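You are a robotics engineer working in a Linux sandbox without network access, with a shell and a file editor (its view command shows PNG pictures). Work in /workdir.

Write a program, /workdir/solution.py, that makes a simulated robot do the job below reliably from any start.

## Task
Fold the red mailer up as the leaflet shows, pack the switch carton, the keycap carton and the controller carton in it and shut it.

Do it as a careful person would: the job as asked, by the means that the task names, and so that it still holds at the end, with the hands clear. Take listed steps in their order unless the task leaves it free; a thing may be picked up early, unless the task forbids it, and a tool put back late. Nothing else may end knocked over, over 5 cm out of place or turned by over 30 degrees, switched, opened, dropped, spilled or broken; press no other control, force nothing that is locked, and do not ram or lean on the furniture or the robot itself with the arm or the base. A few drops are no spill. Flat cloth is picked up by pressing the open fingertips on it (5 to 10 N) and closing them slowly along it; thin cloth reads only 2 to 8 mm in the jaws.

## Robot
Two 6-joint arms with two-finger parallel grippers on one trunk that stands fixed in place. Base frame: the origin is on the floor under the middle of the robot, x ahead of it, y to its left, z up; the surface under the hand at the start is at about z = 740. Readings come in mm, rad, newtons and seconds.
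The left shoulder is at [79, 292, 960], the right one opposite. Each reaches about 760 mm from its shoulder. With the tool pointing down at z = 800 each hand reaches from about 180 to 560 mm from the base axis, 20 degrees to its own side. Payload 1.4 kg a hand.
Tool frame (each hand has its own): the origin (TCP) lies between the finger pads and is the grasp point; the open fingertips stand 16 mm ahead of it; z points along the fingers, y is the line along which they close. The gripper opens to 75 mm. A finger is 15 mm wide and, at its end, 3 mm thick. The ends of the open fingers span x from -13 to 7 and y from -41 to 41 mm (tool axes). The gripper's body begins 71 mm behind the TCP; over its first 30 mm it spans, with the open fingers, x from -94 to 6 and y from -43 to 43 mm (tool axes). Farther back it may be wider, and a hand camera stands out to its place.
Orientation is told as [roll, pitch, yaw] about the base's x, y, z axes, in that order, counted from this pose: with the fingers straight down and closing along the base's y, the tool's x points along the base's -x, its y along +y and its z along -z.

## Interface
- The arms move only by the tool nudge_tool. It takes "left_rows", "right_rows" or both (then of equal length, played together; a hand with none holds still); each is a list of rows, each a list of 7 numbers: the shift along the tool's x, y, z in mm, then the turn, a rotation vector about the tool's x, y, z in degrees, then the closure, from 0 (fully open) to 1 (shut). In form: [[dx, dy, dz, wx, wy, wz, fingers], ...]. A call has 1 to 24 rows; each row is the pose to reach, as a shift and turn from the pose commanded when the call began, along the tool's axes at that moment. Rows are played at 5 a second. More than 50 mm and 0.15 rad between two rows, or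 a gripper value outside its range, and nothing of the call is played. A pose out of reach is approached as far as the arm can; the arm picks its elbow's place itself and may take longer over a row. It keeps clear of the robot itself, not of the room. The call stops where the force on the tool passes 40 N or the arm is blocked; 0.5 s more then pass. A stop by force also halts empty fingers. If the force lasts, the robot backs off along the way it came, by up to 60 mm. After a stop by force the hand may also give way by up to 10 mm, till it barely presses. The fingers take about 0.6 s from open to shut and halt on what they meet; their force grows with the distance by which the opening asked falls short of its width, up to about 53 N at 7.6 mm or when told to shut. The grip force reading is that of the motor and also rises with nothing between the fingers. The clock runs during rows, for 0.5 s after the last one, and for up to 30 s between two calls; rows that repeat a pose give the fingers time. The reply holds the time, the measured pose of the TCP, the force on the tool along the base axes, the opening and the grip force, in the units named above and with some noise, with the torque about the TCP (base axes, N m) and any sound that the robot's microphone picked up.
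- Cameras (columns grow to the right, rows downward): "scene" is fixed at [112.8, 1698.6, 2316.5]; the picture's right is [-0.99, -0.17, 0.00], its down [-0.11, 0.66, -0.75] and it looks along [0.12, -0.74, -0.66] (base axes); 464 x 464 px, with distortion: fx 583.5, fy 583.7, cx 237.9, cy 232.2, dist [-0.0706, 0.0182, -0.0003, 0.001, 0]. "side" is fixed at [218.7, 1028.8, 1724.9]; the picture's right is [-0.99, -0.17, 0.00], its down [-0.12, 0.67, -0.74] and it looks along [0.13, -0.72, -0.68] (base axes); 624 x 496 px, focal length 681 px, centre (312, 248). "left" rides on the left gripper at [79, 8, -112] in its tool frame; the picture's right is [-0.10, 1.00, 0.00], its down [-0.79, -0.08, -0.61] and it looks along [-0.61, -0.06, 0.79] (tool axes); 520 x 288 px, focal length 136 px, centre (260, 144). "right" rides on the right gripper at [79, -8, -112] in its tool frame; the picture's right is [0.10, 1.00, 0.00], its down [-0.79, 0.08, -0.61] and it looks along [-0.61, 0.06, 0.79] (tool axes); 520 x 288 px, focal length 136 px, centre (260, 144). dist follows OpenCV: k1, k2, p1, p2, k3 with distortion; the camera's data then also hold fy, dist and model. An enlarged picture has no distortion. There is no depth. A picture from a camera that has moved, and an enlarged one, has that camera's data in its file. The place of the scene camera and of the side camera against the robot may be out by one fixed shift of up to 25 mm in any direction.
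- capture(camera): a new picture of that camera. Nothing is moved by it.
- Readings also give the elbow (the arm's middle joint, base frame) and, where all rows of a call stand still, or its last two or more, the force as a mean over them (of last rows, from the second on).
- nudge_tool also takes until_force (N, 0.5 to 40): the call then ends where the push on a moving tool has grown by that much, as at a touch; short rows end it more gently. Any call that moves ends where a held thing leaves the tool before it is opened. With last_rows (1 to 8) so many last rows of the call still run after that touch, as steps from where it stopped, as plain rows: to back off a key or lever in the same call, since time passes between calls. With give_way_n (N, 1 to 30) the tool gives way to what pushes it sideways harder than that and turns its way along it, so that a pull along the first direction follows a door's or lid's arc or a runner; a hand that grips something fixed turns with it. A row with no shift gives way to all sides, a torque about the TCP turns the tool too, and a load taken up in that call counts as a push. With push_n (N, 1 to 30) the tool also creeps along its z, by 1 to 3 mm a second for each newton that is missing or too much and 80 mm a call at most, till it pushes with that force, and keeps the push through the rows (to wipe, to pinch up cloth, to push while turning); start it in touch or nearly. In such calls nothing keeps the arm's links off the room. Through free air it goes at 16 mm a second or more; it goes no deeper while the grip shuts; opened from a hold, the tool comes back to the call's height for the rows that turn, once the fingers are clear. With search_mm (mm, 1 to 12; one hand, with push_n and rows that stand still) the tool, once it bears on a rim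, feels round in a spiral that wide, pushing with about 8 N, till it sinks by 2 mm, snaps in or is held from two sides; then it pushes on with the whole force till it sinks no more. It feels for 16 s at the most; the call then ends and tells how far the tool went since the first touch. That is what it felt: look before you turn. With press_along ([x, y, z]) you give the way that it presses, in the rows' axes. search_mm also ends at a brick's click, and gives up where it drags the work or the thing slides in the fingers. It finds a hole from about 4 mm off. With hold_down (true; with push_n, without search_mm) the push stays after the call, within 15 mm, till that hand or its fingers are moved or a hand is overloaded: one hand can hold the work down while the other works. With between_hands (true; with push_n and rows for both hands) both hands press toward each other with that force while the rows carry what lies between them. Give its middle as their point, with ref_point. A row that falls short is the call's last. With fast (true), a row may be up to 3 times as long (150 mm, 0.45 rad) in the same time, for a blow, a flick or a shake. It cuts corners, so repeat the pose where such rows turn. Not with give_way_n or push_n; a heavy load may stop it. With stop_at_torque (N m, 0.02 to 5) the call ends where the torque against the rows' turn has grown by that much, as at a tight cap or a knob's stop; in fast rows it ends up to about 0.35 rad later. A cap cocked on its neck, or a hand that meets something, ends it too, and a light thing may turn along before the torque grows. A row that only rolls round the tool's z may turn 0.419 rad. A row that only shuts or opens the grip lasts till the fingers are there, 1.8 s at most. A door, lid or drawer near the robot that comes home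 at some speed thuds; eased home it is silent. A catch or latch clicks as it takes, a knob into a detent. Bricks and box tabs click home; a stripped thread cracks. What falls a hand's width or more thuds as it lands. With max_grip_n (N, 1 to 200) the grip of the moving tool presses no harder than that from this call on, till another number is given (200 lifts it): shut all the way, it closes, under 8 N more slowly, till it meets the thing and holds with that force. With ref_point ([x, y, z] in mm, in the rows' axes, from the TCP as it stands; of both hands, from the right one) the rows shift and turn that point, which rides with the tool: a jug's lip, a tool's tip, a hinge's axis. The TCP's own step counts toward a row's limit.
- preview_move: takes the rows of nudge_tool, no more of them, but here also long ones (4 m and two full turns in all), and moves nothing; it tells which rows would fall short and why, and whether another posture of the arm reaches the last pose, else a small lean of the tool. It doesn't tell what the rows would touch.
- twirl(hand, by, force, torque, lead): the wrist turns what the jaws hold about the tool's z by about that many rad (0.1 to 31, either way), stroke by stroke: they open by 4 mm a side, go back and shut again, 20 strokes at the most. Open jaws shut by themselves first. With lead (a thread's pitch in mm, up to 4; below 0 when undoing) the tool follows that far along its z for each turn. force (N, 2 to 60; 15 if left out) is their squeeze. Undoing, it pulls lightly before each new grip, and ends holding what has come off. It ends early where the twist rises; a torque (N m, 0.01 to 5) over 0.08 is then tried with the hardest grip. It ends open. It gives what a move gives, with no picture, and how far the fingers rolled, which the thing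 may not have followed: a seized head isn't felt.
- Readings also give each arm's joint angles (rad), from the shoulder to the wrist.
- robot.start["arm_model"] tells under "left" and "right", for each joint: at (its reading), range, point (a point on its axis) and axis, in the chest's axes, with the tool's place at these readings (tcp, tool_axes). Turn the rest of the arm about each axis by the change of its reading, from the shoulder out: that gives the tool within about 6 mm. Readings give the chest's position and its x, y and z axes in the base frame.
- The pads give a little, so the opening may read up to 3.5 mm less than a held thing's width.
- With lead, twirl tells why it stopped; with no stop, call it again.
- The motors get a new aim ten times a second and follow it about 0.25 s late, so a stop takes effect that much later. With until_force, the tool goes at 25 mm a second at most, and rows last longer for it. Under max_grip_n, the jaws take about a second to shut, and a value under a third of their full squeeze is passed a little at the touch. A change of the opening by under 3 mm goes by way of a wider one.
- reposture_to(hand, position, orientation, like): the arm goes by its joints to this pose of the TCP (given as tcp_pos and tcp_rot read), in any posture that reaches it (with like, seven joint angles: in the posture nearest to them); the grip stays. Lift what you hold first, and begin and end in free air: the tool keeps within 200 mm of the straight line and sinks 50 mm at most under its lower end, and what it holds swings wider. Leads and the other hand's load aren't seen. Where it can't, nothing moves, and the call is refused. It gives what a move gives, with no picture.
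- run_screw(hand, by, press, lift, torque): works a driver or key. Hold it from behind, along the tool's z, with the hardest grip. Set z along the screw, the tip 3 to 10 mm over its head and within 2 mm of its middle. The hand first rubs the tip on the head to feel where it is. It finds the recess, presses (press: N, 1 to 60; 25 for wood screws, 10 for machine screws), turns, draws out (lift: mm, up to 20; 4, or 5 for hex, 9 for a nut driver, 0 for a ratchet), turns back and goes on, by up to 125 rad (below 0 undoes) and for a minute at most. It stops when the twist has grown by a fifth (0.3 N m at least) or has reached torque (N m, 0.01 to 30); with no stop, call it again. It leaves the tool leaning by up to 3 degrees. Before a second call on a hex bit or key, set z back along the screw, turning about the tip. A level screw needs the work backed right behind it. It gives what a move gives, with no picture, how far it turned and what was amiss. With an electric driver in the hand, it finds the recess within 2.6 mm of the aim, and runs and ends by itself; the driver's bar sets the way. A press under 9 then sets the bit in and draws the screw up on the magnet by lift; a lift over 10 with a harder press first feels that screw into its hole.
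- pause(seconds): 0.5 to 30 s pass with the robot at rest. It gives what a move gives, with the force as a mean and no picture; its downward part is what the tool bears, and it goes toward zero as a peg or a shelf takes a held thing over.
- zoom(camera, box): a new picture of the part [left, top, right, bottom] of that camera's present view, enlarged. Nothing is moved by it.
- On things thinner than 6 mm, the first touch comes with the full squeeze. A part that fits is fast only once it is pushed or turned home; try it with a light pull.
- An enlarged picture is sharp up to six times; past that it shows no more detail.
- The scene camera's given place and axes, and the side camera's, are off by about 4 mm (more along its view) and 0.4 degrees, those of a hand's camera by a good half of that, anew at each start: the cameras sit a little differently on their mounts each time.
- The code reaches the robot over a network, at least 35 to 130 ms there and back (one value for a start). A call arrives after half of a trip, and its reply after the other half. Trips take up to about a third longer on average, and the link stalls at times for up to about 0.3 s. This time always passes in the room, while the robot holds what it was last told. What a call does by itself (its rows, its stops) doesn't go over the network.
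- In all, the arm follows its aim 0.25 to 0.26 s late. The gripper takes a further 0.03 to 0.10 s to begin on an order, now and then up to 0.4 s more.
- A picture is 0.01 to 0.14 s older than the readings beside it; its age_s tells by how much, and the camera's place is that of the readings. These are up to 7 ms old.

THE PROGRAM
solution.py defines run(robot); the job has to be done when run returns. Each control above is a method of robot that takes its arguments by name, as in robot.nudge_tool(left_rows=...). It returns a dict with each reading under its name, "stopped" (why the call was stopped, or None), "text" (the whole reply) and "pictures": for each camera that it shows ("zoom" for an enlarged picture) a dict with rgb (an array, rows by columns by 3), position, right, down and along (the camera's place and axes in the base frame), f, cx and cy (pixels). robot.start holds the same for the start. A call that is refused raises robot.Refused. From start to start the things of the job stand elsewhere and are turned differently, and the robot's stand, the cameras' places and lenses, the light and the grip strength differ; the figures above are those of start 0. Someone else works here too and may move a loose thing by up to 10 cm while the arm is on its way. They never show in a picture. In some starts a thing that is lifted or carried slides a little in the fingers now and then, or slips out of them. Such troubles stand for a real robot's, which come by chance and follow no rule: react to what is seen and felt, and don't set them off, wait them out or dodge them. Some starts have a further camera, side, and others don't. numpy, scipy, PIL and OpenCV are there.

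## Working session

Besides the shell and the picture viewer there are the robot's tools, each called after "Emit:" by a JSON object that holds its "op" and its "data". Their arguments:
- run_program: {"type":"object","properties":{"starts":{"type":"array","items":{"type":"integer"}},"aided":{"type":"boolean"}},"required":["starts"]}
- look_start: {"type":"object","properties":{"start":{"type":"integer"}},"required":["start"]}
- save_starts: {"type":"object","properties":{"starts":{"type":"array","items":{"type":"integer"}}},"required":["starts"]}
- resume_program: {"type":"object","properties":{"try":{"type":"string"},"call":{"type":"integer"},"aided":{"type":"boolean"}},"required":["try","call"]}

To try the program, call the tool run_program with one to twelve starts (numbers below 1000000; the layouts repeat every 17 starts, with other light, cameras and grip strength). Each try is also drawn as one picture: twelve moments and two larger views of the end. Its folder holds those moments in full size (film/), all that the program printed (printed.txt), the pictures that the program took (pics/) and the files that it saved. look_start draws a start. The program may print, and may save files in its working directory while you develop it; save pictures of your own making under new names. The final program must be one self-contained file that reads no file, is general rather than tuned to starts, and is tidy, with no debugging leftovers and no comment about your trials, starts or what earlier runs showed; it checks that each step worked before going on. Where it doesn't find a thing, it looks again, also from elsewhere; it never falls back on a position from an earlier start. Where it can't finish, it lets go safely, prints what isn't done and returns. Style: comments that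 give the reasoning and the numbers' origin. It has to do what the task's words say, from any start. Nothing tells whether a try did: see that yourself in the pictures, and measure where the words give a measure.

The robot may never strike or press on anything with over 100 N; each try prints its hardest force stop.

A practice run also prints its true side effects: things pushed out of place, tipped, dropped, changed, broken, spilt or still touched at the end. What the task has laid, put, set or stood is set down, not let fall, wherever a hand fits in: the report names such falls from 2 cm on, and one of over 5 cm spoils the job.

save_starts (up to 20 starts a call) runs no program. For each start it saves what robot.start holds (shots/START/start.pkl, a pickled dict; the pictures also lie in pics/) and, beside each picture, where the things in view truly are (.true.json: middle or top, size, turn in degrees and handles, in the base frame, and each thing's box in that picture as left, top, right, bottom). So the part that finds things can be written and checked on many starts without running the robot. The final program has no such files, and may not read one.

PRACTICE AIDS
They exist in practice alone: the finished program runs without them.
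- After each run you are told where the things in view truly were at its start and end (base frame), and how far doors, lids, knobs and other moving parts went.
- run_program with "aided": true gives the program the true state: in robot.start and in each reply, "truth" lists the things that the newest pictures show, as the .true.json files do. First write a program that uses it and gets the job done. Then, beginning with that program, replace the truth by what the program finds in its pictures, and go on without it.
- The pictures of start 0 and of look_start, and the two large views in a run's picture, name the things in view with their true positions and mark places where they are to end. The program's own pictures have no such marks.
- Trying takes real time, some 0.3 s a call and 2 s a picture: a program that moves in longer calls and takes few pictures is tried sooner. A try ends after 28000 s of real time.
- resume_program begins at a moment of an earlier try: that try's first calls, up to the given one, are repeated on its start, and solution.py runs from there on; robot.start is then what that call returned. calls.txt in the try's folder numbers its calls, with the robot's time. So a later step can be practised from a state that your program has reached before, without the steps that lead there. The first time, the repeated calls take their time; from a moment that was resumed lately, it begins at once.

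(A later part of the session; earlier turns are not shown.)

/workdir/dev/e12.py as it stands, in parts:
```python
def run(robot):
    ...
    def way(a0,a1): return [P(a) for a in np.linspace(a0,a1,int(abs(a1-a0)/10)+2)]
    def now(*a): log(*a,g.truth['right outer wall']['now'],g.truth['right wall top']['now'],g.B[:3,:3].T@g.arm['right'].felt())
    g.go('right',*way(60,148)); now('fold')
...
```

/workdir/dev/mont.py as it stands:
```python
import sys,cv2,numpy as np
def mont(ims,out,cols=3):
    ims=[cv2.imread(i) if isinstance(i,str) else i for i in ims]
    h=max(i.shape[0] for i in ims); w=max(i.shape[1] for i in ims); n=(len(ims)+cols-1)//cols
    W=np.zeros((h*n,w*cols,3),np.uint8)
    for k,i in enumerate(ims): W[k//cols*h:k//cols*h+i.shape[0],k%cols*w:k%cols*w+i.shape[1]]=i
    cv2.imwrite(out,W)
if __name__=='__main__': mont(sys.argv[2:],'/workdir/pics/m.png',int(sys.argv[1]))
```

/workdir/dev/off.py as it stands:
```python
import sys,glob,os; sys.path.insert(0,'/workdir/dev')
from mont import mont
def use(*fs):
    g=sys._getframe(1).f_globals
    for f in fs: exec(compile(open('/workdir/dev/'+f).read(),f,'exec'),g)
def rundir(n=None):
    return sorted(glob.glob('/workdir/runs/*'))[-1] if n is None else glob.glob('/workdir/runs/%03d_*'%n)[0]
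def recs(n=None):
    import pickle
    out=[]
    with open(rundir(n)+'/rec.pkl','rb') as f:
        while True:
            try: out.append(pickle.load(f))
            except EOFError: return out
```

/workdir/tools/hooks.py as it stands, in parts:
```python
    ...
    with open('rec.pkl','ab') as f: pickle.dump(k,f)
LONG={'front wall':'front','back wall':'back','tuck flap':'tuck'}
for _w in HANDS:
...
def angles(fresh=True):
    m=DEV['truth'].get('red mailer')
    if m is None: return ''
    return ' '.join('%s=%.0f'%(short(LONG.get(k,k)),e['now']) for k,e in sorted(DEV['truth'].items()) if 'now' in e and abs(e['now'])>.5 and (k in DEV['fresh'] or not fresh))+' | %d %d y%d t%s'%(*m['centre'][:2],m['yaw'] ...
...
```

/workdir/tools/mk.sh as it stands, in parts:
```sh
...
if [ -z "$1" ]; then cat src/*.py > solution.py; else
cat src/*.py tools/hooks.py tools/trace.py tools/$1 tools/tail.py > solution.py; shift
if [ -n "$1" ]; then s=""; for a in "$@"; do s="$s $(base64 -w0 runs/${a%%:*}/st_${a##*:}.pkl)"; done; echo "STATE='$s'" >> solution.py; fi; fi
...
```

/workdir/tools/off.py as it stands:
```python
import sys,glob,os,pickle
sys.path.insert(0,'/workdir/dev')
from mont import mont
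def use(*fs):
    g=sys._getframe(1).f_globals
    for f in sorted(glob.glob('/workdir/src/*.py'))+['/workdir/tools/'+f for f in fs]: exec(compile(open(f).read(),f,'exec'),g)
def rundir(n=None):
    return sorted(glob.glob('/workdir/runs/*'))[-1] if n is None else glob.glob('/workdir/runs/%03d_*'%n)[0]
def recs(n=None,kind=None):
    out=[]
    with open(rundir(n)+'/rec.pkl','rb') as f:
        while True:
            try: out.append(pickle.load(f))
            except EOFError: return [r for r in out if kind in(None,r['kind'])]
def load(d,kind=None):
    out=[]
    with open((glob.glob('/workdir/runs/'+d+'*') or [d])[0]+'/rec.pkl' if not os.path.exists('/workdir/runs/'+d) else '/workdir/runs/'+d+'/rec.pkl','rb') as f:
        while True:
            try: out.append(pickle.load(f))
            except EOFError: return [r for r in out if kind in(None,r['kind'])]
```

```bash
cd /workdir/tools; cat > /tmp/q.py <<'EOF'
from off import *
use('hooks.py')
for d in ('078_start3','078_start8','078_start5','078_start12'):
    print(d); last={}
    for r in load(d,'move'):
        T={e['name'].replace('red mailer ',''):e['now'] for e in r['r'].get('truth',[]) if 'now' in e}
        if 110<r['call']<232:
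            s=' '.join('%s=%.1f'%(k[:5]+k[-3:],T[k]) for k in('front wall','back wall','right wall top') if k in T and abs(T[k]-last.get(k,0))>.25)
            last.update(T)
            if s: print('%d:%s'%(r['call'],s.replace('frontall','f').replace('back all','b').replace('righttop','T')),end=' | ')
    print()
EOF
PYTHONPATH=. python3 /tmp/q.py; grep -h "front wall turns\|back wall turns" -r ../runs/0[3-7]*/*.txt | head
```

```text
Traceback (most recent call last):
  File "/tmp/q.py", line 1, in <module>
    from off import *
  File "/workdir/tools/off.py", line 3, in <module>
    from mont import mont
  File "/workdir/dev/mont.py", line 1, in <module>
    import sys,cv2,numpy as np
ModuleNotFoundError: No module named 'cv2'
```

```bash
cd /workdir; ls; wc -l src/*; cat src/a_base.py src/b_arm.py
```

```text
__pycache__
dev
ortho0.py
pics
runs
shots
solution.py
src
start0
tools
  111 src/a_base.py
  268 src/b_arm.py
   79 src/c_model.py
  165 src/d_see.py
  101 src/e_cal.py
  131 src/f_look.py
  173 src/g_cartons.py
  236 src/h_tray.py
   47 src/i_pack.py
  102 src/j_lid.py
   96 src/k_main.py
 1509 total
"""Fold the red mailer, pack the three cartons in it and shut it.

The mailer is a roll-end tray with a hinged lid. The program keeps a model of it (its place on the
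table and the angle of every crease), fits that model to the pictures of the two hand cameras before
and after each step, and repeats a step whose result it does not see. The arms are soft, so every
waypoint names the force that the finger is to exert there and the command is laid beyond the
waypoint by as much as the joints give under that force.

Units are mm, N and N mm; angles are degrees, except joint angles and rotation vectors (rad).
"""
from collections import namedtuple
from contextlib import suppress
from copy import copy
from functools import partial
from itertools import product

import cv2
import numpy as np
from scipy.optimize import least_squares
from scipy.spatial.transform import Rotation

HANDS = ('left', 'right')
OTHER = {'left': 'right', 'right': 'left'}
SIDE = {'left': -1, 'right': 1}
TABLE = 740.0
ZERO = np.zeros(3)


class Trouble(Exception):
    """A move or a step did not go as planned."""


# ---------------------------------------------------------------------------------------- geometry

def sin(degrees):
    return np.sin(np.radians(degrees))


def cos(degrees):
    return np.cos(np.radians(degrees))


def unit(v):
    return np.asarray(v, float) / np.linalg.norm(v)


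def rotation(vector):
    return cv2.Rodrigues(np.asarray(vector, float))[0]


def rotation_vector(R):
    return Rotation.from_matrix(R).as_rotvec()


def rx(degrees):
    return rotation([np.radians(degrees), 0, 0])


def ry(degrees):
    return rotation([0, np.radians(degrees), 0])


def rz(degrees):
    return rotation([0, 0, np.radians(degrees)])


def pose(place=ZERO, R=np.eye(3)):
    T = np.eye(4)
    T[:3, :3], T[:3, 3] = R, place
    return T


def inv(T):
    return pose(-T[:3, :3].T @ T[:3, 3], T[:3, :3].T)


def apply(T, points):
    return np.asarray(points, float) @ T[:3, :3].T + T[:3, 3]


def about(point, R):
    """The turn R about an axis through a point."""
    return pose(point - R @ point, R)


def twist(x):
    return pose(x[:3], rotation(x[3:]))


def difference(A, B):
    """Shift and rotation vector that lead from pose B to pose A."""
    return np.r_[A[:3, 3] - B[:3, 3], rotation_vector(A[:3, :3] @ B[:3, :3].T)]


def blend(A, B, share):
    step = share * difference(B, A)
    return pose(A[:3, 3] + step[:3], rotation(step[3:]) @ A[:3, :3])


def on_table(x, y, yaw):
    return pose([x, y, TABLE], rz(yaw))


def yaw_of(T):
    return np.degrees(np.arctan2(T[1, 0], T[0, 0]))


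def wrapped(degrees):
    return (degrees + 180) % 360 - 180


# -------------------------------------------------------------------------------------------- arms

TOOL_DOWN = np.diag([-1.0, 1.0, -1.0])      # the attitude from which the readings count
TIP = np.array([1.0, 0.0, 16.0])            # middle of the shut fingers' flat end, tool frame
FULL_GAP = 75.0
JOINTS = [0, 1, 3, 4, 5, 6]                 # the third joint of the readings never moves
# Measured on the arms: how far friction leaves each joint behind its command (rad), and the
# joints' spring rates (N m per rad).
STICK = np.array([0.003, 0.0065, 0.005, 0.004, 0.004, 0.004])
SPRING = np.array([80.0, 80.0, 80.0, 10.0, 10.0, 10.0])
# An arm's errors, as their usual value and spread: for each joint an offset, a bend per N m of
# weight and a backlash; then the tool's pose on the wrist and the arm's pose on the trunk.
ERROR_MEAN = np.r_[np.zeros(6), 0, 0.001, 0, 0.006, 0.006, 0, 0, 0, 0, [0.001] * 3, np.zeros(12)]
ERROR_SPREAD = np.r_[np.radians([0.5, 0.7, 0.7, 1.4, 1.4, 1.4]), 0.0005, 0.001, 0.001, 0.004, 0.004, 0.003,
                     [0.001] * 6, [0.7] * 3, np.radians([0.25] * 3), [2.0] * 3, np.radians([0.7, 0.7, 0.2])]
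BACKLASH_TORQUE = np.array([1, 1, 1, 0.05, 0.03, 0.01])     # N m that take a joint's play up


def read_pose(reply, hand):
    return pose(reply[hand + '_tcp_pos'], Rotation.from_euler('xyz', reply[hand + '_tcp_rot']).as_matrix() @ TOOL_DOWN)


def camera_pose(picture):
    axes = np.c_[picture['right'], picture['down'], picture['along']]
    return pose(picture['position'], Rotation.from_matrix(axes).as_matrix())


class Chain:
    """The joints of one arm as robot.start describes them."""

    def __init__(self, model, chest):
        self.at = np.array(model['at'])[JOINTS]
        self.low, self.high = np.array(model['range'])[JOINTS].T
        self.points = np.array(model['point'])[JOINTS] + chest
        self.axes = np.array([unit(a) for a in np.array(model['axis'])[JOINTS]])
        self.tool = pose(model['tcp'] + chest, Rotation.from_matrix(np.transpose(model['tool_axes'])).as_matrix())

    def forward(self, q):
        """The tool's pose, its Jacobian and the places of the joints."""
        R, shift, places, axes = np.eye(3), ZERO, np.zeros((6, 3)), np.zeros((6, 3))
        for i in range(6):
            places[i], axes[i] = R @ self.points[i] + shift, R @ self.axes[i]
            R = R @ rotation(self.axes[i] * (q[i] - self.at[i]))
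            shift = places[i] - R @ self.points[i]
        T = pose(shift, R) @ self.tool
        return T, np.r_[np.cross(axes, T[:3, 3] - places).T, axes.T], places

    def inverse(self, T, q):
        """The joint angles near q for a tool pose, and by how much they miss it (1 rad as 200 mm)."""
        weight = np.array([1, 1, 1, 200, 200, 200.0])
        for _ in range(40):
            reached, J, _ = self.forward(q)
            miss, J = difference(T, reached) * weight, J * weight[:, None]
            if np.linalg.norm(miss) < 0.05:
                break
            step = np.linalg.solve(J.T @ J + 25 * np.eye(6), J.T @ miss)
            q = np.clip(q + step * min(1, 0.4 / np.abs(step).max()), self.low, self.high)
        return q, np.linalg.norm(miss)


class Arm:
    """Where a soft arm truly is for its readings, and what to command to bring it somewhere."""

    def __init__(self, hand, start):
        self.chain = Chain(start['arm_model'][hand], np.array(start['chest position']))
        self.errors = ERROR_MEAN
        self.q = self.chain.at
        self.camera = inv(read_pose(start, hand)) @ camera_pose(start['pictures'][hand])
        self.gap = FULL_GAP
        self.settle(read_pose(start, hand))

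    def settle(self, command):
        """Take the present pose as the aim, as the robot does after a stop."""
        self.command, self.aim, self.load = command, self.true_pose(), np.zeros(6)
        self.q_aim, self.trailing = self.q, np.zeros(6)

    def weight_torque(self, q):
        """N m on each joint, for upper arm, forearm, wrist and gripper of 1.5, 1, 0.8 and 0.9 kg."""
        T, J, at = self.chain.forward(q)
        links = ((1, 1.5, (at[1] + at[2]) / 2), (2, 1.0, (at[2] + at[3]) / 2),
                 (3, 0.8, at[4]), (5, 0.9, (2 * at[5] + T[:3, 3]) / 3))
        return np.array([sum(kg * np.cross(middle - at[i], [0, 0, -0.00981]) @ J[3:, i]
                             for joint, kg, middle in links if joint >= i) for i in range(6)])

    @staticmethod
    def bend(errors, torque):
        return errors[:6] + errors[6:12] * torque + errors[12:18] * np.tanh(torque / BACKLASH_TORQUE)

    def mount(self, errors):
        return pose(self.chain.points[0]) @ twist(errors[24:]) @ pose(-self.chain.points[0])

    def pose_with(self, errors, q, torque):
        return self.mount(errors) @ self.chain.forward(q + self.bend(errors, torque))[0] @ twist(errors[18:24])

    def true_pose(self, q=None):
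        q = self.q if q is None else q
        return self.pose_with(self.errors, q, self.weight_torque(q))

    def tip(self):
        return apply(self.true_pose(), TIP)

    def readings_for(self, T, near):
        wanted = inv(self.mount(self.errors)) @ T @ inv(twist(self.errors[18:24]))
        q, miss = self.chain.inverse(wanted, near + self.errors[:6])
        return q - self.bend(self.errors, self.weight_torque(q)), miss

    def plan(self, T, load):
        """The command that brings the tool truly to T while it exerts a force and a moment at TIP."""
        q, miss = self.readings_for(T, self.q_aim)
        if miss > 2:
            raise Trouble('a pose is out of reach')
        tool, J, _ = self.chain.forward(q)
        at_tip = np.r_[J[:3] + np.cross(J[3:].T, tool[:3, :3] @ TIP).T, J[3:]]
        self.trailing = np.clip(self.trailing + (q - self.q_aim) / 0.004, -1, 1)
        self.aim, self.load, self.q_aim = T, load, q
        self.command = self.chain.forward(q + at_tip.T @ load / 1000 / SPRING + STICK * self.trailing)[0]
        return self.command


# A waypoint: the tool's point `part` goes to `place` with the attitude `turn` and exerts `force`
# there; `gap` is the opening (None: as before) and `also` holds further pairs of force and part.
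# Waypoints are written for the right hand in the mailer's frame and mirrored for the left hand.
Way = namedtuple('Way', 'place turn force part gap also', defaults=(ZERO, TIP, None, ()))
Row = namedtuple('Row', 'pose load gap')
# The frame of a mailer that lies square in front of the robot, with its origin under the trunk.
AHEAD = on_table(0, 0, -90)


def held(lean=0, pitch=0, yaw=0):
    """The right hand's attitude. All 0: fingers down, their wide back toward the lid, closing along u.

    lean tips the wrist outward, pitch tips it toward the robot, yaw turns the fingers' back inward.
    """
    return ry(lean) @ rx(pitch) @ rz(yaw) @ np.array([[0, -1, 0], [-1, 0, 0], [0, 0, -1.0]])


def shifted(way, shift, force=ZERO):
    return way._replace(place=np.add(way.place, shift), force=force, also=())


class Rig:
    """The robot, and what is known of the things in front of it."""

    def __init__(self, robot):
        self.robot = robot
        self.arm = {hand: Arm(hand, robot.start) for hand in HANDS}
        self.box = AHEAD        # the mailer's frame
        self.fold = {}          # crease angles; those not named are flat
        self.cartons = {}       # name -> pose of each carton that is not packed yet
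        self.carrying = None    # how the carton in the fingers was taken
        self.shots = []         # the pictures of the last look
        self.clicked = False
        self.read(robot.start)

    def read(self, reply):
        if 'left_tcp_pos' in reply:
            self.reply = reply
            for hand, arm in self.arm.items():
                arm.q = np.array(reply[hand + '_joint angles'])[JOINTS]
        self.clicked |= 'click' in reply['text']
        return reply

    def call(self, control, **arguments):
        try:
            return self.read(getattr(self.robot, control)(**arguments))
        except self.robot.Refused as refusal:
            raise Trouble(f'{control} was refused: {refusal}') from refusal

    def width(self, hand):
        return self.reply[hand + '_gripper_width']

    def off_aim(self, hand):
        return self.arm[hand].tip() - apply(self.arm[hand].aim, TIP)

    def resolve(self, hand, way, frame=None):
        """A waypoint as the TCP's pose in the base frame and the force and moment at TIP."""
        frame = self.box if frame is None else frame
        M, Y = frame[:3, :3] @ np.diag([SIDE[hand], 1, 1]), np.diag([1, SIDE[hand], 1])
        R = M @ way.turn @ Y
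        load = sum(np.r_[M @ force, np.cross(R @ Y @ (part - TIP), M @ force)]
                   for force, part in ((way.force, way.part), *way.also))
        return Row(pose(frame[:3, 3] + M @ way.place - R @ Y @ way.part, R), load, way.gap)

    def legs(self, hand, ways, frame=None):
        """For each waypoint the rows that lead to it: 35 mm, 0.11 rad, 3 N or 12 mm of opening a row."""
        arm = self.arm[hand]
        last, legs = Row(arm.aim, arm.load, arm.gap), []
        for way in ways:
            goal = way if isinstance(way, Row) else self.resolve(hand, way, frame)
            goal = goal._replace(gap=last.gap if goal.gap is None else goal.gap)
            step = difference(goal.pose, last.pose)
            effort = np.linalg.norm((goal.load - last.load) * [1, 1, 0.6, 0.005, 0.005, 0.005])
            count = int(np.ceil(max(1, np.linalg.norm(step[:3]) / 35 + effort / 3,
                                    np.linalg.norm(step[3:]) / 0.11 + effort / 4, abs(goal.gap - last.gap) / 12)))
            legs.append([Row(blend(last.pose, goal.pose, s), last.load + s * (goal.load - last.load),
                             last.gap + s * (goal.gap - last.gap)) for s in np.arange(1, count + 1) / count])
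            last = goal
        return legs

    def move(self, hand, *ways, **options):
        self.move_both({hand: ways}, **options)

    def mirror(self, *ways, **options):
        self.move_both({hand: ways for hand in HANDS}, **options)

    def move_both(self, ways, frame=None, in_step=False, **options):
        """Each hand follows its waypoints; in step, they pass each pair of them at the same moment."""
        legs = {hand: self.legs(hand, ways[hand], frame) for hand in ways}
        if in_step:
            counts = [max(map(len, pair)) for pair in zip(*legs.values())]
            legs = {hand: [[leg[-(-(i + 1) * len(leg) // n) - 1] for i in range(n)] for leg, n in zip(legs[hand], counts)]
                    for hand in legs}
        self.play({hand: sum(legs[hand], []) for hand in legs}, **options)

    def swing(self, hand, way, frame=None):
        """Go through free air by the joints; near the end of the reach a straight line may leave it."""
        arm, goal = self.arm[hand], self.resolve(hand, way, frame)
        turns = arm.readings_for(goal.pose, arm.chain.at)[0] - arm.q_aim
        shares = np.linspace(0, 1, 2 + int(np.abs(turns).max() / 0.1))[1:-1]
        self.move(hand, *[goal._replace(pose=arm.true_pose(arm.q_aim + s * turns)) for s in shares], goal, goal)

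    def grip(self, hands, gap, force=200, rows=4):
        """Set the opening where the hands stand; the squeeze stays limited to `force` from here on."""
        self.play({hand: [Row(self.arm[hand].aim, self.arm[hand].load, gap)] * rows for hand in hands}, max_grip_n=force)

    def play(self, paths, **options):
        """Send rows to the robot. They are all planned first, so nothing moves if one is out of reach."""
        arms = {hand: copy(self.arm[hand]) for hand in paths}
        steps = []
        for i in range(max(map(len, paths.values()))):
            rows = {hand: path[min(i, len(path) - 1)] for hand, path in paths.items()}
            before = {hand: arm.command for hand, arm in arms.items()}
            jumps = np.array([difference(arm.plan(*rows[hand][:2]), before[hand]) for hand, arm in arms.items()])
            parts = 1 + int((np.linalg.norm(jumps.reshape(-1, 2, 3), axis=2) / [49, 0.147]).max())    # a row's limits
            steps += [{hand: (blend(before[hand], arm.command, (k + 1) / parts), rows[hand].gap)
                       for hand, arm in arms.items()} for k in range(parts)]
        for first in range(0, len(steps), 24):
            self.send(steps[first:first + 24], options)
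        for hand, arm in arms.items():
            arm.q, arm.gap = self.arm[hand].q, paths[hand][-1].gap
            self.arm[hand] = arm

    def send(self, steps, options):
        arguments = {}
        for hand in steps[0]:
            moves = [(inv(self.arm[hand].command) @ step[hand][0], step[hand][1]) for step in steps]
            arguments[hand + '_rows'] = [np.r_[T[:3, 3], np.degrees(rotation_vector(T[:3, :3])),
                                               np.clip(1 - gap / FULL_GAP, 0, 1)].tolist() for T, gap in moves]
        reply = self.call('nudge_tool', **arguments, **options)
        for hand, (command, gap) in steps[-1].items():
            self.arm[hand].command, self.arm[hand].gap = command, gap
        if reply['stopped'] or 'out of reach' in reply['text']:
            for hand, arm in self.arm.items():
                arm.settle(read_pose(reply, hand))
            raise Trouble(reply['stopped'] or 'a hand fell short of its pose')

    def wait(self, seconds):
        self.call('pause', seconds=seconds)

    def shot(self, hand, box=None):
        """A picture from a hand's camera, or an enlarged part of it."""
        if box is None:
            picture = self.call('capture', camera=hand)['pictures'][hand]
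        else:
            picture = self.call('zoom', camera=hand, box=box)['pictures']['zoom']
        return Shot(picture, self.arm[hand].true_pose() @ self.arm[hand].camera)
```

```bash
cd /workdir; cat src/c_model.py src/h_tray.py
```

```text
# -------------------------------------------------------------------------------------- the mailer
# The mailer's frame: origin on the table under the middle of the base, u to the right, v toward
# the lid, z up. The outlines are those of the flat blank, measured in pictures of it.

CARD = 3.0      # thickness; the creases lie in the middle of it
# A panel hangs on its parent by a crease through `at`, square to the direction `out`.
Panel = namedtuple('Panel', 'parent at out outline')


def panels():
    def symmetric(half):
        return half + [(-u, v) for u, v in half[::-1]]

    def flipped(points, along_u, along_v=1):
        return [(u * along_u, v * along_v) for u, v in points][::along_u * along_v]

    table = {
        'base': (None, None, None, symmetric([(93, -51.5), (93, 51.5)])),
        'front': ('base', (0, -51.5), (0, -1),
                  symmetric([(0, -98.6), (5.6, -100), (9.6, -104), (11, -109.4), (90, -109.4), (90, -51.5)])),
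        'back': ('base', (0, 51.5), (0, 1), symmetric([(90, 51.5), (90, 110)])),
        'lid': ('back', (0, 110), (0, 1), symmetric([(82.3, 110), (82.3, 209.6)])),
        'tuck': ('lid', (0, 209.6), (0, 1),
                 symmetric([(77.3, 209.6), (77.3, 240), (75.6, 248.3), (70.8, 255.3), (63.8, 259.9), (55.5, 261.6)]))}
    ear = [(90, 55), (133, 55), (137.4, 59.3), (137.4, 91.7), (112.8, 105.9), (90, 107.4)]
    for hand, s in SIDE.items():
        for name, parent, u, outline in (
                ('outer', 'base', 93, flipped([(93, -51.5), (99, -53), (151.3, -53), (151.3, 53), (99, 53), (93, 51.5)], s)),
                ('top', hand + ' outer', 151.3, flipped([(151.3, -48.9), (158.1, -48.7), (158.1, 48.7), (151.3, 48.9)], s)),
                ('inner', hand + ' top', 158.1, flipped([(158.1, -48.7), (214, -45.5), (214, 45.5), (158.1, 48.7)], s)),
                ('front ear', 'front', 90, flipped(ear, s, -1)),
                ('back ear', 'back', 90, flipped(ear, s)),
                ('wing', 'lid', 82.3, flipped([(82.3, 113.4), (90.4, 114.2), (97.5, 117.3), (104.9, 122.4), (115, 132.1),
                                               (123, 142.5), (131, 155), (131, 186), (82.3, 203.2)], s))):
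            table[f'{hand} {name}'] = (parent, (u * s, 0), (s, 0), outline)
    return {name: Panel(*entry[:3], np.array([(u, v, 0.0) for u, v in entry[3]])) for name, entry in table.items()}


PANELS = panels()


def crease(name):
    """A point of a crease and its axis, in the flat blank."""
    panel = PANELS[name]
    return np.array([*panel.at, CARD / 2]), np.array([panel.out[1], -panel.out[0], 0.0])


def panel_poses(fold):
    """For each panel, what takes its points from the flat blank to the folded mailer."""
    poses = {'base': np.eye(4)}
    for name, panel in list(PANELS.items())[1:]:
        point, axis = crease(name)
        poses[name] = poses[panel.parent] @ about(point, rotation(axis * np.radians(fold.get(name, 0))))
    return poses


def carried_by(name):
    return [name] + [moved for child, panel in PANELS.items() if panel.parent == name for moved in carried_by(child)]


def rim_points(spacing=4):
    """Points along all outlines: the number of their panel, their place and the outward direction."""
    points = []
    for index, panel in enumerate(PANELS.values()):
        for a, b in zip(panel.outline, np.roll(panel.outline, -1, 0)):
            count = int(np.linalg.norm(b - a) / spacing)
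            points += [(index, a + (b - a) * (i + 0.5) / count, np.cross(unit(b - a), [0, 0, 1])) for i in range(count)]
    return map(np.array, zip(*points))


RIM_PANEL, RIM, RIM_OUT = rim_points()
RIM_MOVED_BY = {name: np.isin(np.array(list(PANELS))[RIM_PANEL], carried_by(name)) for name in PANELS}


def place_rim(poses, points):
    T = np.array(list(poses))[RIM_PANEL]
    return np.einsum('nij,nj->ni', T[:, :3, :3], points) + T[:, :3, 3]


# ------------------------------------------------------------------------------- folding the tray
# Measured on the card: a crease yields at about 190 N mm (front and back wall), 175 (lid), 163 (tuck),
# 110 (side wall) and 95 (wing). It goes to 140 degrees at most and springs back to about half of its
# farthest angle, so walls and ears are bent all the way and then rest at a little over 80 degrees.

FRONT_CREASE = crease('front')[0]
BACK_HOLDS = [[30]]
SETTLE = 4      # seconds for which a crease is held at its farthest


def pinching(panel, point, slant, out=0, **rest):
    """The fingers on both faces of a panel. They reach in from its side, slanted toward its crease;
    `out` draws them back along themselves."""
    return Way(apply(panel, np.add(point, (out * cos(slant), out * sin(slant), 0))),
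               panel[:3, :3] @ rz(slant) @ held(90), **rest)


def lift_back(rig):
    """Raise the back wall from the table, with the lid as its lever.

    No finger fits under flat card, so the right one presses against the far edge of the lid's wing
    and takes it up by friction. That lasts to 40 degrees and leaves the lid 8 degrees up, enough to
    get under it for two further passes. The left hand holds the blank down.
    """
    def push(back, turn, along, part, lift=None, reach=196):
        place = on_panel({'back': back, 'lid': np.interp(back, [0, 14, 25], [0, 10, 9])}, 'right wing', (103, reach, CARD))
        out = unit((place - crease('back')[0]) * [0, 1, 1])
        lift = np.interp(back, [0, 14, 25], [0, 2, 1.5]) if lift is None else lift
        # The wing's edge is slanted, so a part of the push goes sideways.
        return Way(place, turn, -along * (out + [0.3 * out[1], 0, 0]) + lift * np.cross([1, 0, 0], out), part)

    low, steep, upright = held(8, 18, -10), held(15, 10, -10), held(20)
    end, shank = np.array([6, 0, 13]), np.array([6, 0, 2])
    middle, flap = ((5, -20, CARD), held(30, 0, 90)), ((142, 15, CARD), held(35, -5))
    angle = rig.fold.get('back', 0)
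    rig.move('right', Way((190, 170, 110), held(12, 15), gap=0))
    if angle < 28:
        behind = [Way((106, 215, 60), low, part=end), Way((105, 206, 9), low, part=end)]
        rig.move_both({'right': behind, 'left': pin(*middle, 18)})
        if angle < 6:
            rig.move('right', Way((105, 203, CARD), low, (0, 0, -1), end),
                     *[Way((103, 196, CARD), low, force, end) for force in ((-0.5, -2, -1), (-1.2, -4.5, -1))],
                     *[push(back, held(8, max(18, back + 14), -10), 4.5, end)
                       for back in (0, 1, *range(2, 18, 2), 18, 21, 24, 27, 31, 35, 39)],
                     shifted(push(39, held(8, 45, -10), 0, end), (5, 15, 10)), *behind)
        rig.move('right', Way((103, 196, 19), low, (-1, -3, 0), shank),
                 *[push(back, low, 4, shank) for back in (10, 14, 18, 24, 30, 38, 46)],
                 *[push(back, steep, max(0, (78 - back) / 8), shank) for back in range(54, 95, 8)],
                 *[push(back, steep, 0, shank, 0, reach) for back, reach in ((80, 196), (65, 199), (50, 204), (27, 212))])
        angle = 35
        # The lid is about to swing over the base, so the left hand moves out to the side flap.
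        rig.move('left', Way(np.add(middle[0], (0, 0, 37)), middle[1]), *land(*flap, 18, 37))
    else:
        rig.move_both({'right': [shifted(push(angle - 8, steep, 0, shank, 0, 210), (u, 0, 0)) for u in (60, 0)],
                       'left': pin(*flap, 18)})
    rig.move('right', *[push(back, steep, np.interp(back, [60, 80], [2, 0]), shank, (back - angle + 8) / 42)
                        for back in np.linspace(angle - 8, 90, 8)],
             *[push(back, upright, 0, (6, 0, 15), reach=184) for back in (100, 110, 120, 130, 140, 144)])
    rig.wait(SETTLE)
    rig.move('right', *[push(back, upright, 0, (6, 0, 15), 0, 184) for back in (130, 115, 100, 85, 70, 60)])
    rig.move_both({'right': [Way((200, 110, 140), upright), Way((200, -20, 140), upright)], 'left': unpin(*flap)})
    rig.fold.update({'back': 81, 'right wing': 8})


def start_front(rig):
    """Lift the front wall's edge off the table: hold that wall down and tip the rest up by the lid."""
    start, lid = rig.fold['back'], rig.fold.get('lid', 0)

    def hold(tipped, back, pull=0, **rest):
        # The wing is taken a little bent, which keeps the wrist off its limit.
        panel = about(FRONT_CREASE, rx(tipped)) @ panel_poses({'back': back, 'lid': lid, 'right wing': 17})['right wing']
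        return pinching(panel, (110, 170, CARD / 2), 30, force=pull * panel[:3, 1], part=ZERO, **rest)

    aside, wall = Way((230, 0, 160), held(25, 5, 60), gap=45), ((40, -72, CARD), held(35, 22, 90))
    rig.move_both({'right': [aside, *[hold(0, start, out=out) for out in (70, 45, 20, 0, 0)]],
                   'left': [Way((100, -90, 70), wall[1]), *land(*wall, 15)]})
    rig.grip(['right'], 0, 25, 2)
    # The back crease is opened meanwhile, or the lid would come over the left hand.
    rig.move('right', *[hold(tipped, np.interp(tipped, [0, 55], [start, 55]), min(3, tipped / 4.3))
                        for tipped in (5, 13, 20, 30, 40, 48, 55)])
    rig.wait(SETTLE)
    rig.move('right', hold(45, 58, 2), hold(35, 61, 1), hold(25, 63))
    rig.move('left', *unpin(*wall)[:3], Way((120, -90, 90), wall[1]))
    rig.move('right', hold(12, 64), hold(0, 65), hold(0, 65))
    rig.grip(['right'], 45, rows=2)
    rig.move('right', hold(0, 65, out=30), hold(0, 65, out=60), aside)
    rig.fold.update(front=24, back=66)


def raise_front(rig):
    """Wedge a finger under the front wall and bend the wall inward, over the finger that holds the base."""
    start, base = rig.fold['front'], ((28, 22, CARD), held(22, 6, 90))

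    def push(angle, moment=0, along=0):
        pitch = np.interp(angle, [35, 70, 95, 125], [28, 18, 20, 45])
        out, inward = rx(-angle) @ [0, -1, 0], rx(-angle) @ [0, 0, 1]
        # While the finger's face (14 degrees off its axis) is steeper than the wall, it bears on the wall's edge.
        wedge = max(0, 104 - pitch - angle)
        tip = FRONT_CREASE + [27, 0, 0] + (58 - 14 * cos(wedge)) * out - (CARD / 2 + 14 * sin(wedge)) * inward
        return Way(tip, held(43, pitch, 90), moment / (58 if wedge > 2 else 43) * inward - along * out, (1, -2.2, 16))

    rig.move_both({'right': [shifted(push(start), shift) for shift in [(50, -20, 80)] * 10 + [(8, -16, 14), (0, -9, 0)]],
                   'left': pin(*base, 24)})
    angles = [*np.arange(start, 58, 10), *[angle for angle in (65, 75, 85, 95, 105, 117, 129, 141) if angle > start]]
    rig.move_both({'right': [push(angle, min(270, 9 * (angle - start)), np.interp(angle, [25, 55, 75], [2, 1.5, 0]))
                             for angle in angles],
                   'left': [Way(*base, (0, -3, -24), sole(base[1]))]})
    rig.wait(SETTLE)
    rig.move_both({'right': [push(130, 200), push(115, 130), push(100, 60), push(85), push(72), Way((72, -100, 110), held(30, 15, 90))],
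                   'left': [Way(*base, (0, 0, -20), sole(base[1]))] * 9 + unpin(*base)})
    rig.fold['front'] = 82


def behind_lid(rig, back, force=0, out=0):
    """A finger behind the lid, next to its wing. The lid's crease gives 2.5 degrees for each newton."""
    place = on_panel({'back': back, 'lid': rig.fold.get('lid', 0) + 2.5 * force}, 'lid', (92 + out, 172, -2.5))
    return Way(place, rx(np.interp(back, [75, 110, 140], [-5, 12, 22])) @ held(62, 0, 90), rx(back) @ [0, 0, force])


def raise_back(rig):
    """Bend the back wall all the way inward once more, and for long: it has to rest at over 82 degrees,
    or the corners of its ears stand in the way of the side walls."""
    start, flap = rig.fold['back'], ((142, 5, CARD), held(35))
    rig.move_both({'right': [Way((230, 20, 130), held(45, 5, 60)), behind_lid(rig, start - 6, out=65), behind_lid(rig, start - 6)],
                   'left': pin(*flap, 18)})
    for holds in BACK_HOLDS:
        rig.move('right', *[behind_lid(rig, back, 2.6 * (back - start) / (140 - start)) for back in np.linspace(start, 142, 8)])
        for hold in holds:
            rig.wait(hold)
        rig.move('right', *[behind_lid(rig, back, max(0, (back - 82) / 25)) for back in (130, 115, 100, 85, 72)])
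    rig.move_both({'right': [behind_lid(rig, 72, out=65), Way((230, 0, 150), held(25, 5, 50))], 'left': unpin(*flap)})
    rig.fold['back'] = 82


def fold_ears(rig, hand):
    """Turn the two ears of one side inward, each with a fingertip that goes round its crease."""
    def push(end, angle, force=0, radius=34):
        normal = np.array([sin(angle), end * cos(angle), 0])
        place = np.array([90 + radius * cos(angle), end * (53 - radius * sin(angle)), 13]) + 5 * normal
        return Way(place, held(40, np.interp(angle, [40, 120], [0, 18]) * (end > 0), -62), -force * normal)

    base, turn = ((25, 12, CARD), held(25, 17, 90)), held(40, 0, -62)
    holding = pin(*base, 19)
    for name, end in ((f'{hand} back ear', 1), (f'{hand} front ear', -1)):
        if rig.fold.get(name, 0) < 70:
            rig.move_both({hand: [Way((185, 40 * end, 90), turn), Way((160, 70 * end, 35), turn), push(end, -18, radius=38)],
                           OTHER[hand]: holding})
            holding = holding[-1:]
            rig.move(hand, *[push(end, angle, 2.2) for angle in (10, 30, 50, 70, 90, 110, 125, 141)])
            rig.wait(SETTLE)
            rig.move(hand, push(end, 125, 1.4), push(end, 105, 0.6), push(end, 85), push(end, 60), Way((150, 25 * end, 30), turn))
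            rig.fold[name] = 80
    rig.move_both({hand: [Way((185, -30, 100), turn)], OTHER[hand]: unpin(*base)})


# While one hand works on a side flap, the other one has the front wall between its fingers.
FRONT_GRIP = Way((55, -54, 38), rx(4) @ held(30, 0, 90))
FRONT_PRESSED = Way((55, -53, 38), held(30, 0, 90), (0, 0, -14))
FLAP_V, FLAP_TURN = -8, held(55, 26)


def take_front(rig, hand):
    """Take the front wall with the other hand, while this one waits beside its flap."""
    rig.move_both({OTHER[hand]: [shifted(FRONT_GRIP, (35, -8, 75))._replace(gap=42), shifted(FRONT_GRIP, (10, -4, 28)), FRONT_GRIP],
                   hand: [Way((255, FLAP_V, 50), FLAP_TURN, gap=0)]})
    rig.grip([OTHER[hand]], 0, 30)


def leave_front(rig, hand):
    rig.move(OTHER[hand], FRONT_GRIP, FRONT_GRIP._replace(gap=30), shifted(FRONT_GRIP, (10, -2, 28)),
             shifted(FRONT_GRIP, (35, -8, 75)), max_grip_n=200)


def under_flap(angle, force=2):
    """A finger on the outer wall's part of a side flap."""
    out, inward = ry(-angle) @ [1, 0, 0], ry(-angle) @ [0, 0, 1]
    return Way([93, FLAP_V, CARD / 2] + 44 * out - 3.5 * inward, FLAP_TURN, force * (inward - 0.35 * out))


def start_flap(rig, hand):
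    """Tip the tray by 7 degrees to get a finger under a side flap, and bend the flap so that it stays up."""
    def at(u, z, force=ZERO):
        return Way((u, FLAP_V, z), FLAP_TURN, force)

    tipped = about(np.array([150, 0, 0]), ry(7))
    take_front(rig, hand)
    rig.move_both({hand: [at(245, 15)] * 2,
                   OTHER[hand]: [Way(apply(tipped, FRONT_GRIP.place) + [0, 0, 5], tipped[:3, :3] @ FRONT_GRIP.turn)]})
    rig.move(hand, at(195, 9))
    rig.move_both({hand: [at(190, 20)],
                   OTHER[hand]: [shifted(FRONT_GRIP, (0, 0, 3)), shifted(FRONT_GRIP, ZERO, (0, 0, -3)), FRONT_PRESSED]})
    rig.move(hand, at(180, 30, (-0.7, 0, 0.5)), at(155, 36, (-1, 0, 0.3)), under_flap(50), under_flap(65), under_flap(70),
             under_flap(45, 1), at(165, 15), at(250, 25), at(255, 80))
    leave_front(rig, hand)
    rig.fold[f'{hand} outer'] = 30


def roll_side(rig, hand):
    """Raise one side flap, roll it over the ears and press it down inside till its tabs click."""
    def straddle(upper, lower, force):
        """One finger bends the inner wall, the other one keeps the outer wall up (90 N mm) against that."""
        upper, lower = (np.array([u, FLAP_V, z]) for u, z in (upper, lower))
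        span = upper - lower
        gap, keep = np.linalg.norm(span), max(0, (90 + np.cross(upper - [93, 0, CARD / 2], force)[1]) / lower[2])
        return Way(upper, held(np.degrees(np.arctan2(span[2], -span[0])), 26), force, (1, gap / 2, 16), gap,
                   [((-keep, 0, 0), (1, -gap / 2, 16))])

    def rolled(angle, low):
        top = np.array([np.interp(angle, [0, 90], [93, 86]), 0, np.interp(angle, [0, 90], [66, 60])])
        out, inward = ry(-angle) @ [0, 0, 1], ry(-angle) @ [-1, 0, 0]
        return straddle((top + 42 * out - np.interp(angle, [45, 150], [3.5, 1.5]) * inward)[::2], (95, low), 2.6 * inward)

    take_front(rig, hand)
    # Every jolt draws the back wall outward, so it is pushed upright just before its ear is covered.
    beside_lid = Way((240, 20, 110), held(50, 5, 80))
    rig.move_both({OTHER[hand]: [shifted(FRONT_GRIP, ZERO, (0, 0, -3)), FRONT_PRESSED],
                   hand: [Way((255, FLAP_V, 90), FLAP_TURN), beside_lid]})
    rig.move(hand, behind_lid(rig, 62, out=65),
             *[behind_lid(rig, *step) for step in ((62, 0), (75, 0.4), (85, 0.9), (93, 1.2), (93, 1.2), (86, 0.5), (80, 0), (72, 0))],
             behind_lid(rig, 72, out=65), beside_lid, Way((255, FLAP_V, 70), FLAP_TURN), Way((240, FLAP_V, 15), FLAP_TURN))
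    rig.move(hand, Way((165, FLAP_V, 15), FLAP_TURN), under_flap(35, 1), *map(under_flap, (50, 65, 80, 88)))
    rig.move(hand, straddle((96, 102), (130, 50), (-1, 0, 0)), straddle((80, 101), (113, 48), (-1.5, 0, -0.5)),
             *[rolled(*step) for step in ((45, 42), (70, 42), (90, 42), (110, 40), (130, 32))])
    # The fingers end astride the double wall and squeeze it. Leaning inward, they shear the inner wall down.
    astride, rig.clicked = Way((89.6, FLAP_V + 6, 14), held(0, 26)), False
    rig.move(hand, rolled(150, 25), *[shifted(astride, (-7.6, 0, -1), (-1, 0, -down))._replace(gap=25) for down in (4, 1.5)])
    rig.move(hand, *[astride._replace(gap=0)] * 3, max_grip_n=20)
    for lean, down in ((0, 10), (-4, 20), (-8, 24), (-12, 24), (-16, 24)):
        if not rig.clicked:
            rig.move(hand, Way(astride.place, held(lean, 26), (0, 0, -down)))
    rig.move(hand, astride, astride._replace(gap=26), shifted(astride, (0, -28, 66)), Way((130, -50, 110), held(10, 20)))
    leave_front(rig, hand)
    rig.fold.update({f'{hand} {name}': angle for name, angle in
                     (('outer', 90), ('top', 81), ('inner', 99), ('front ear', 90), ('back ear', 90))})
```

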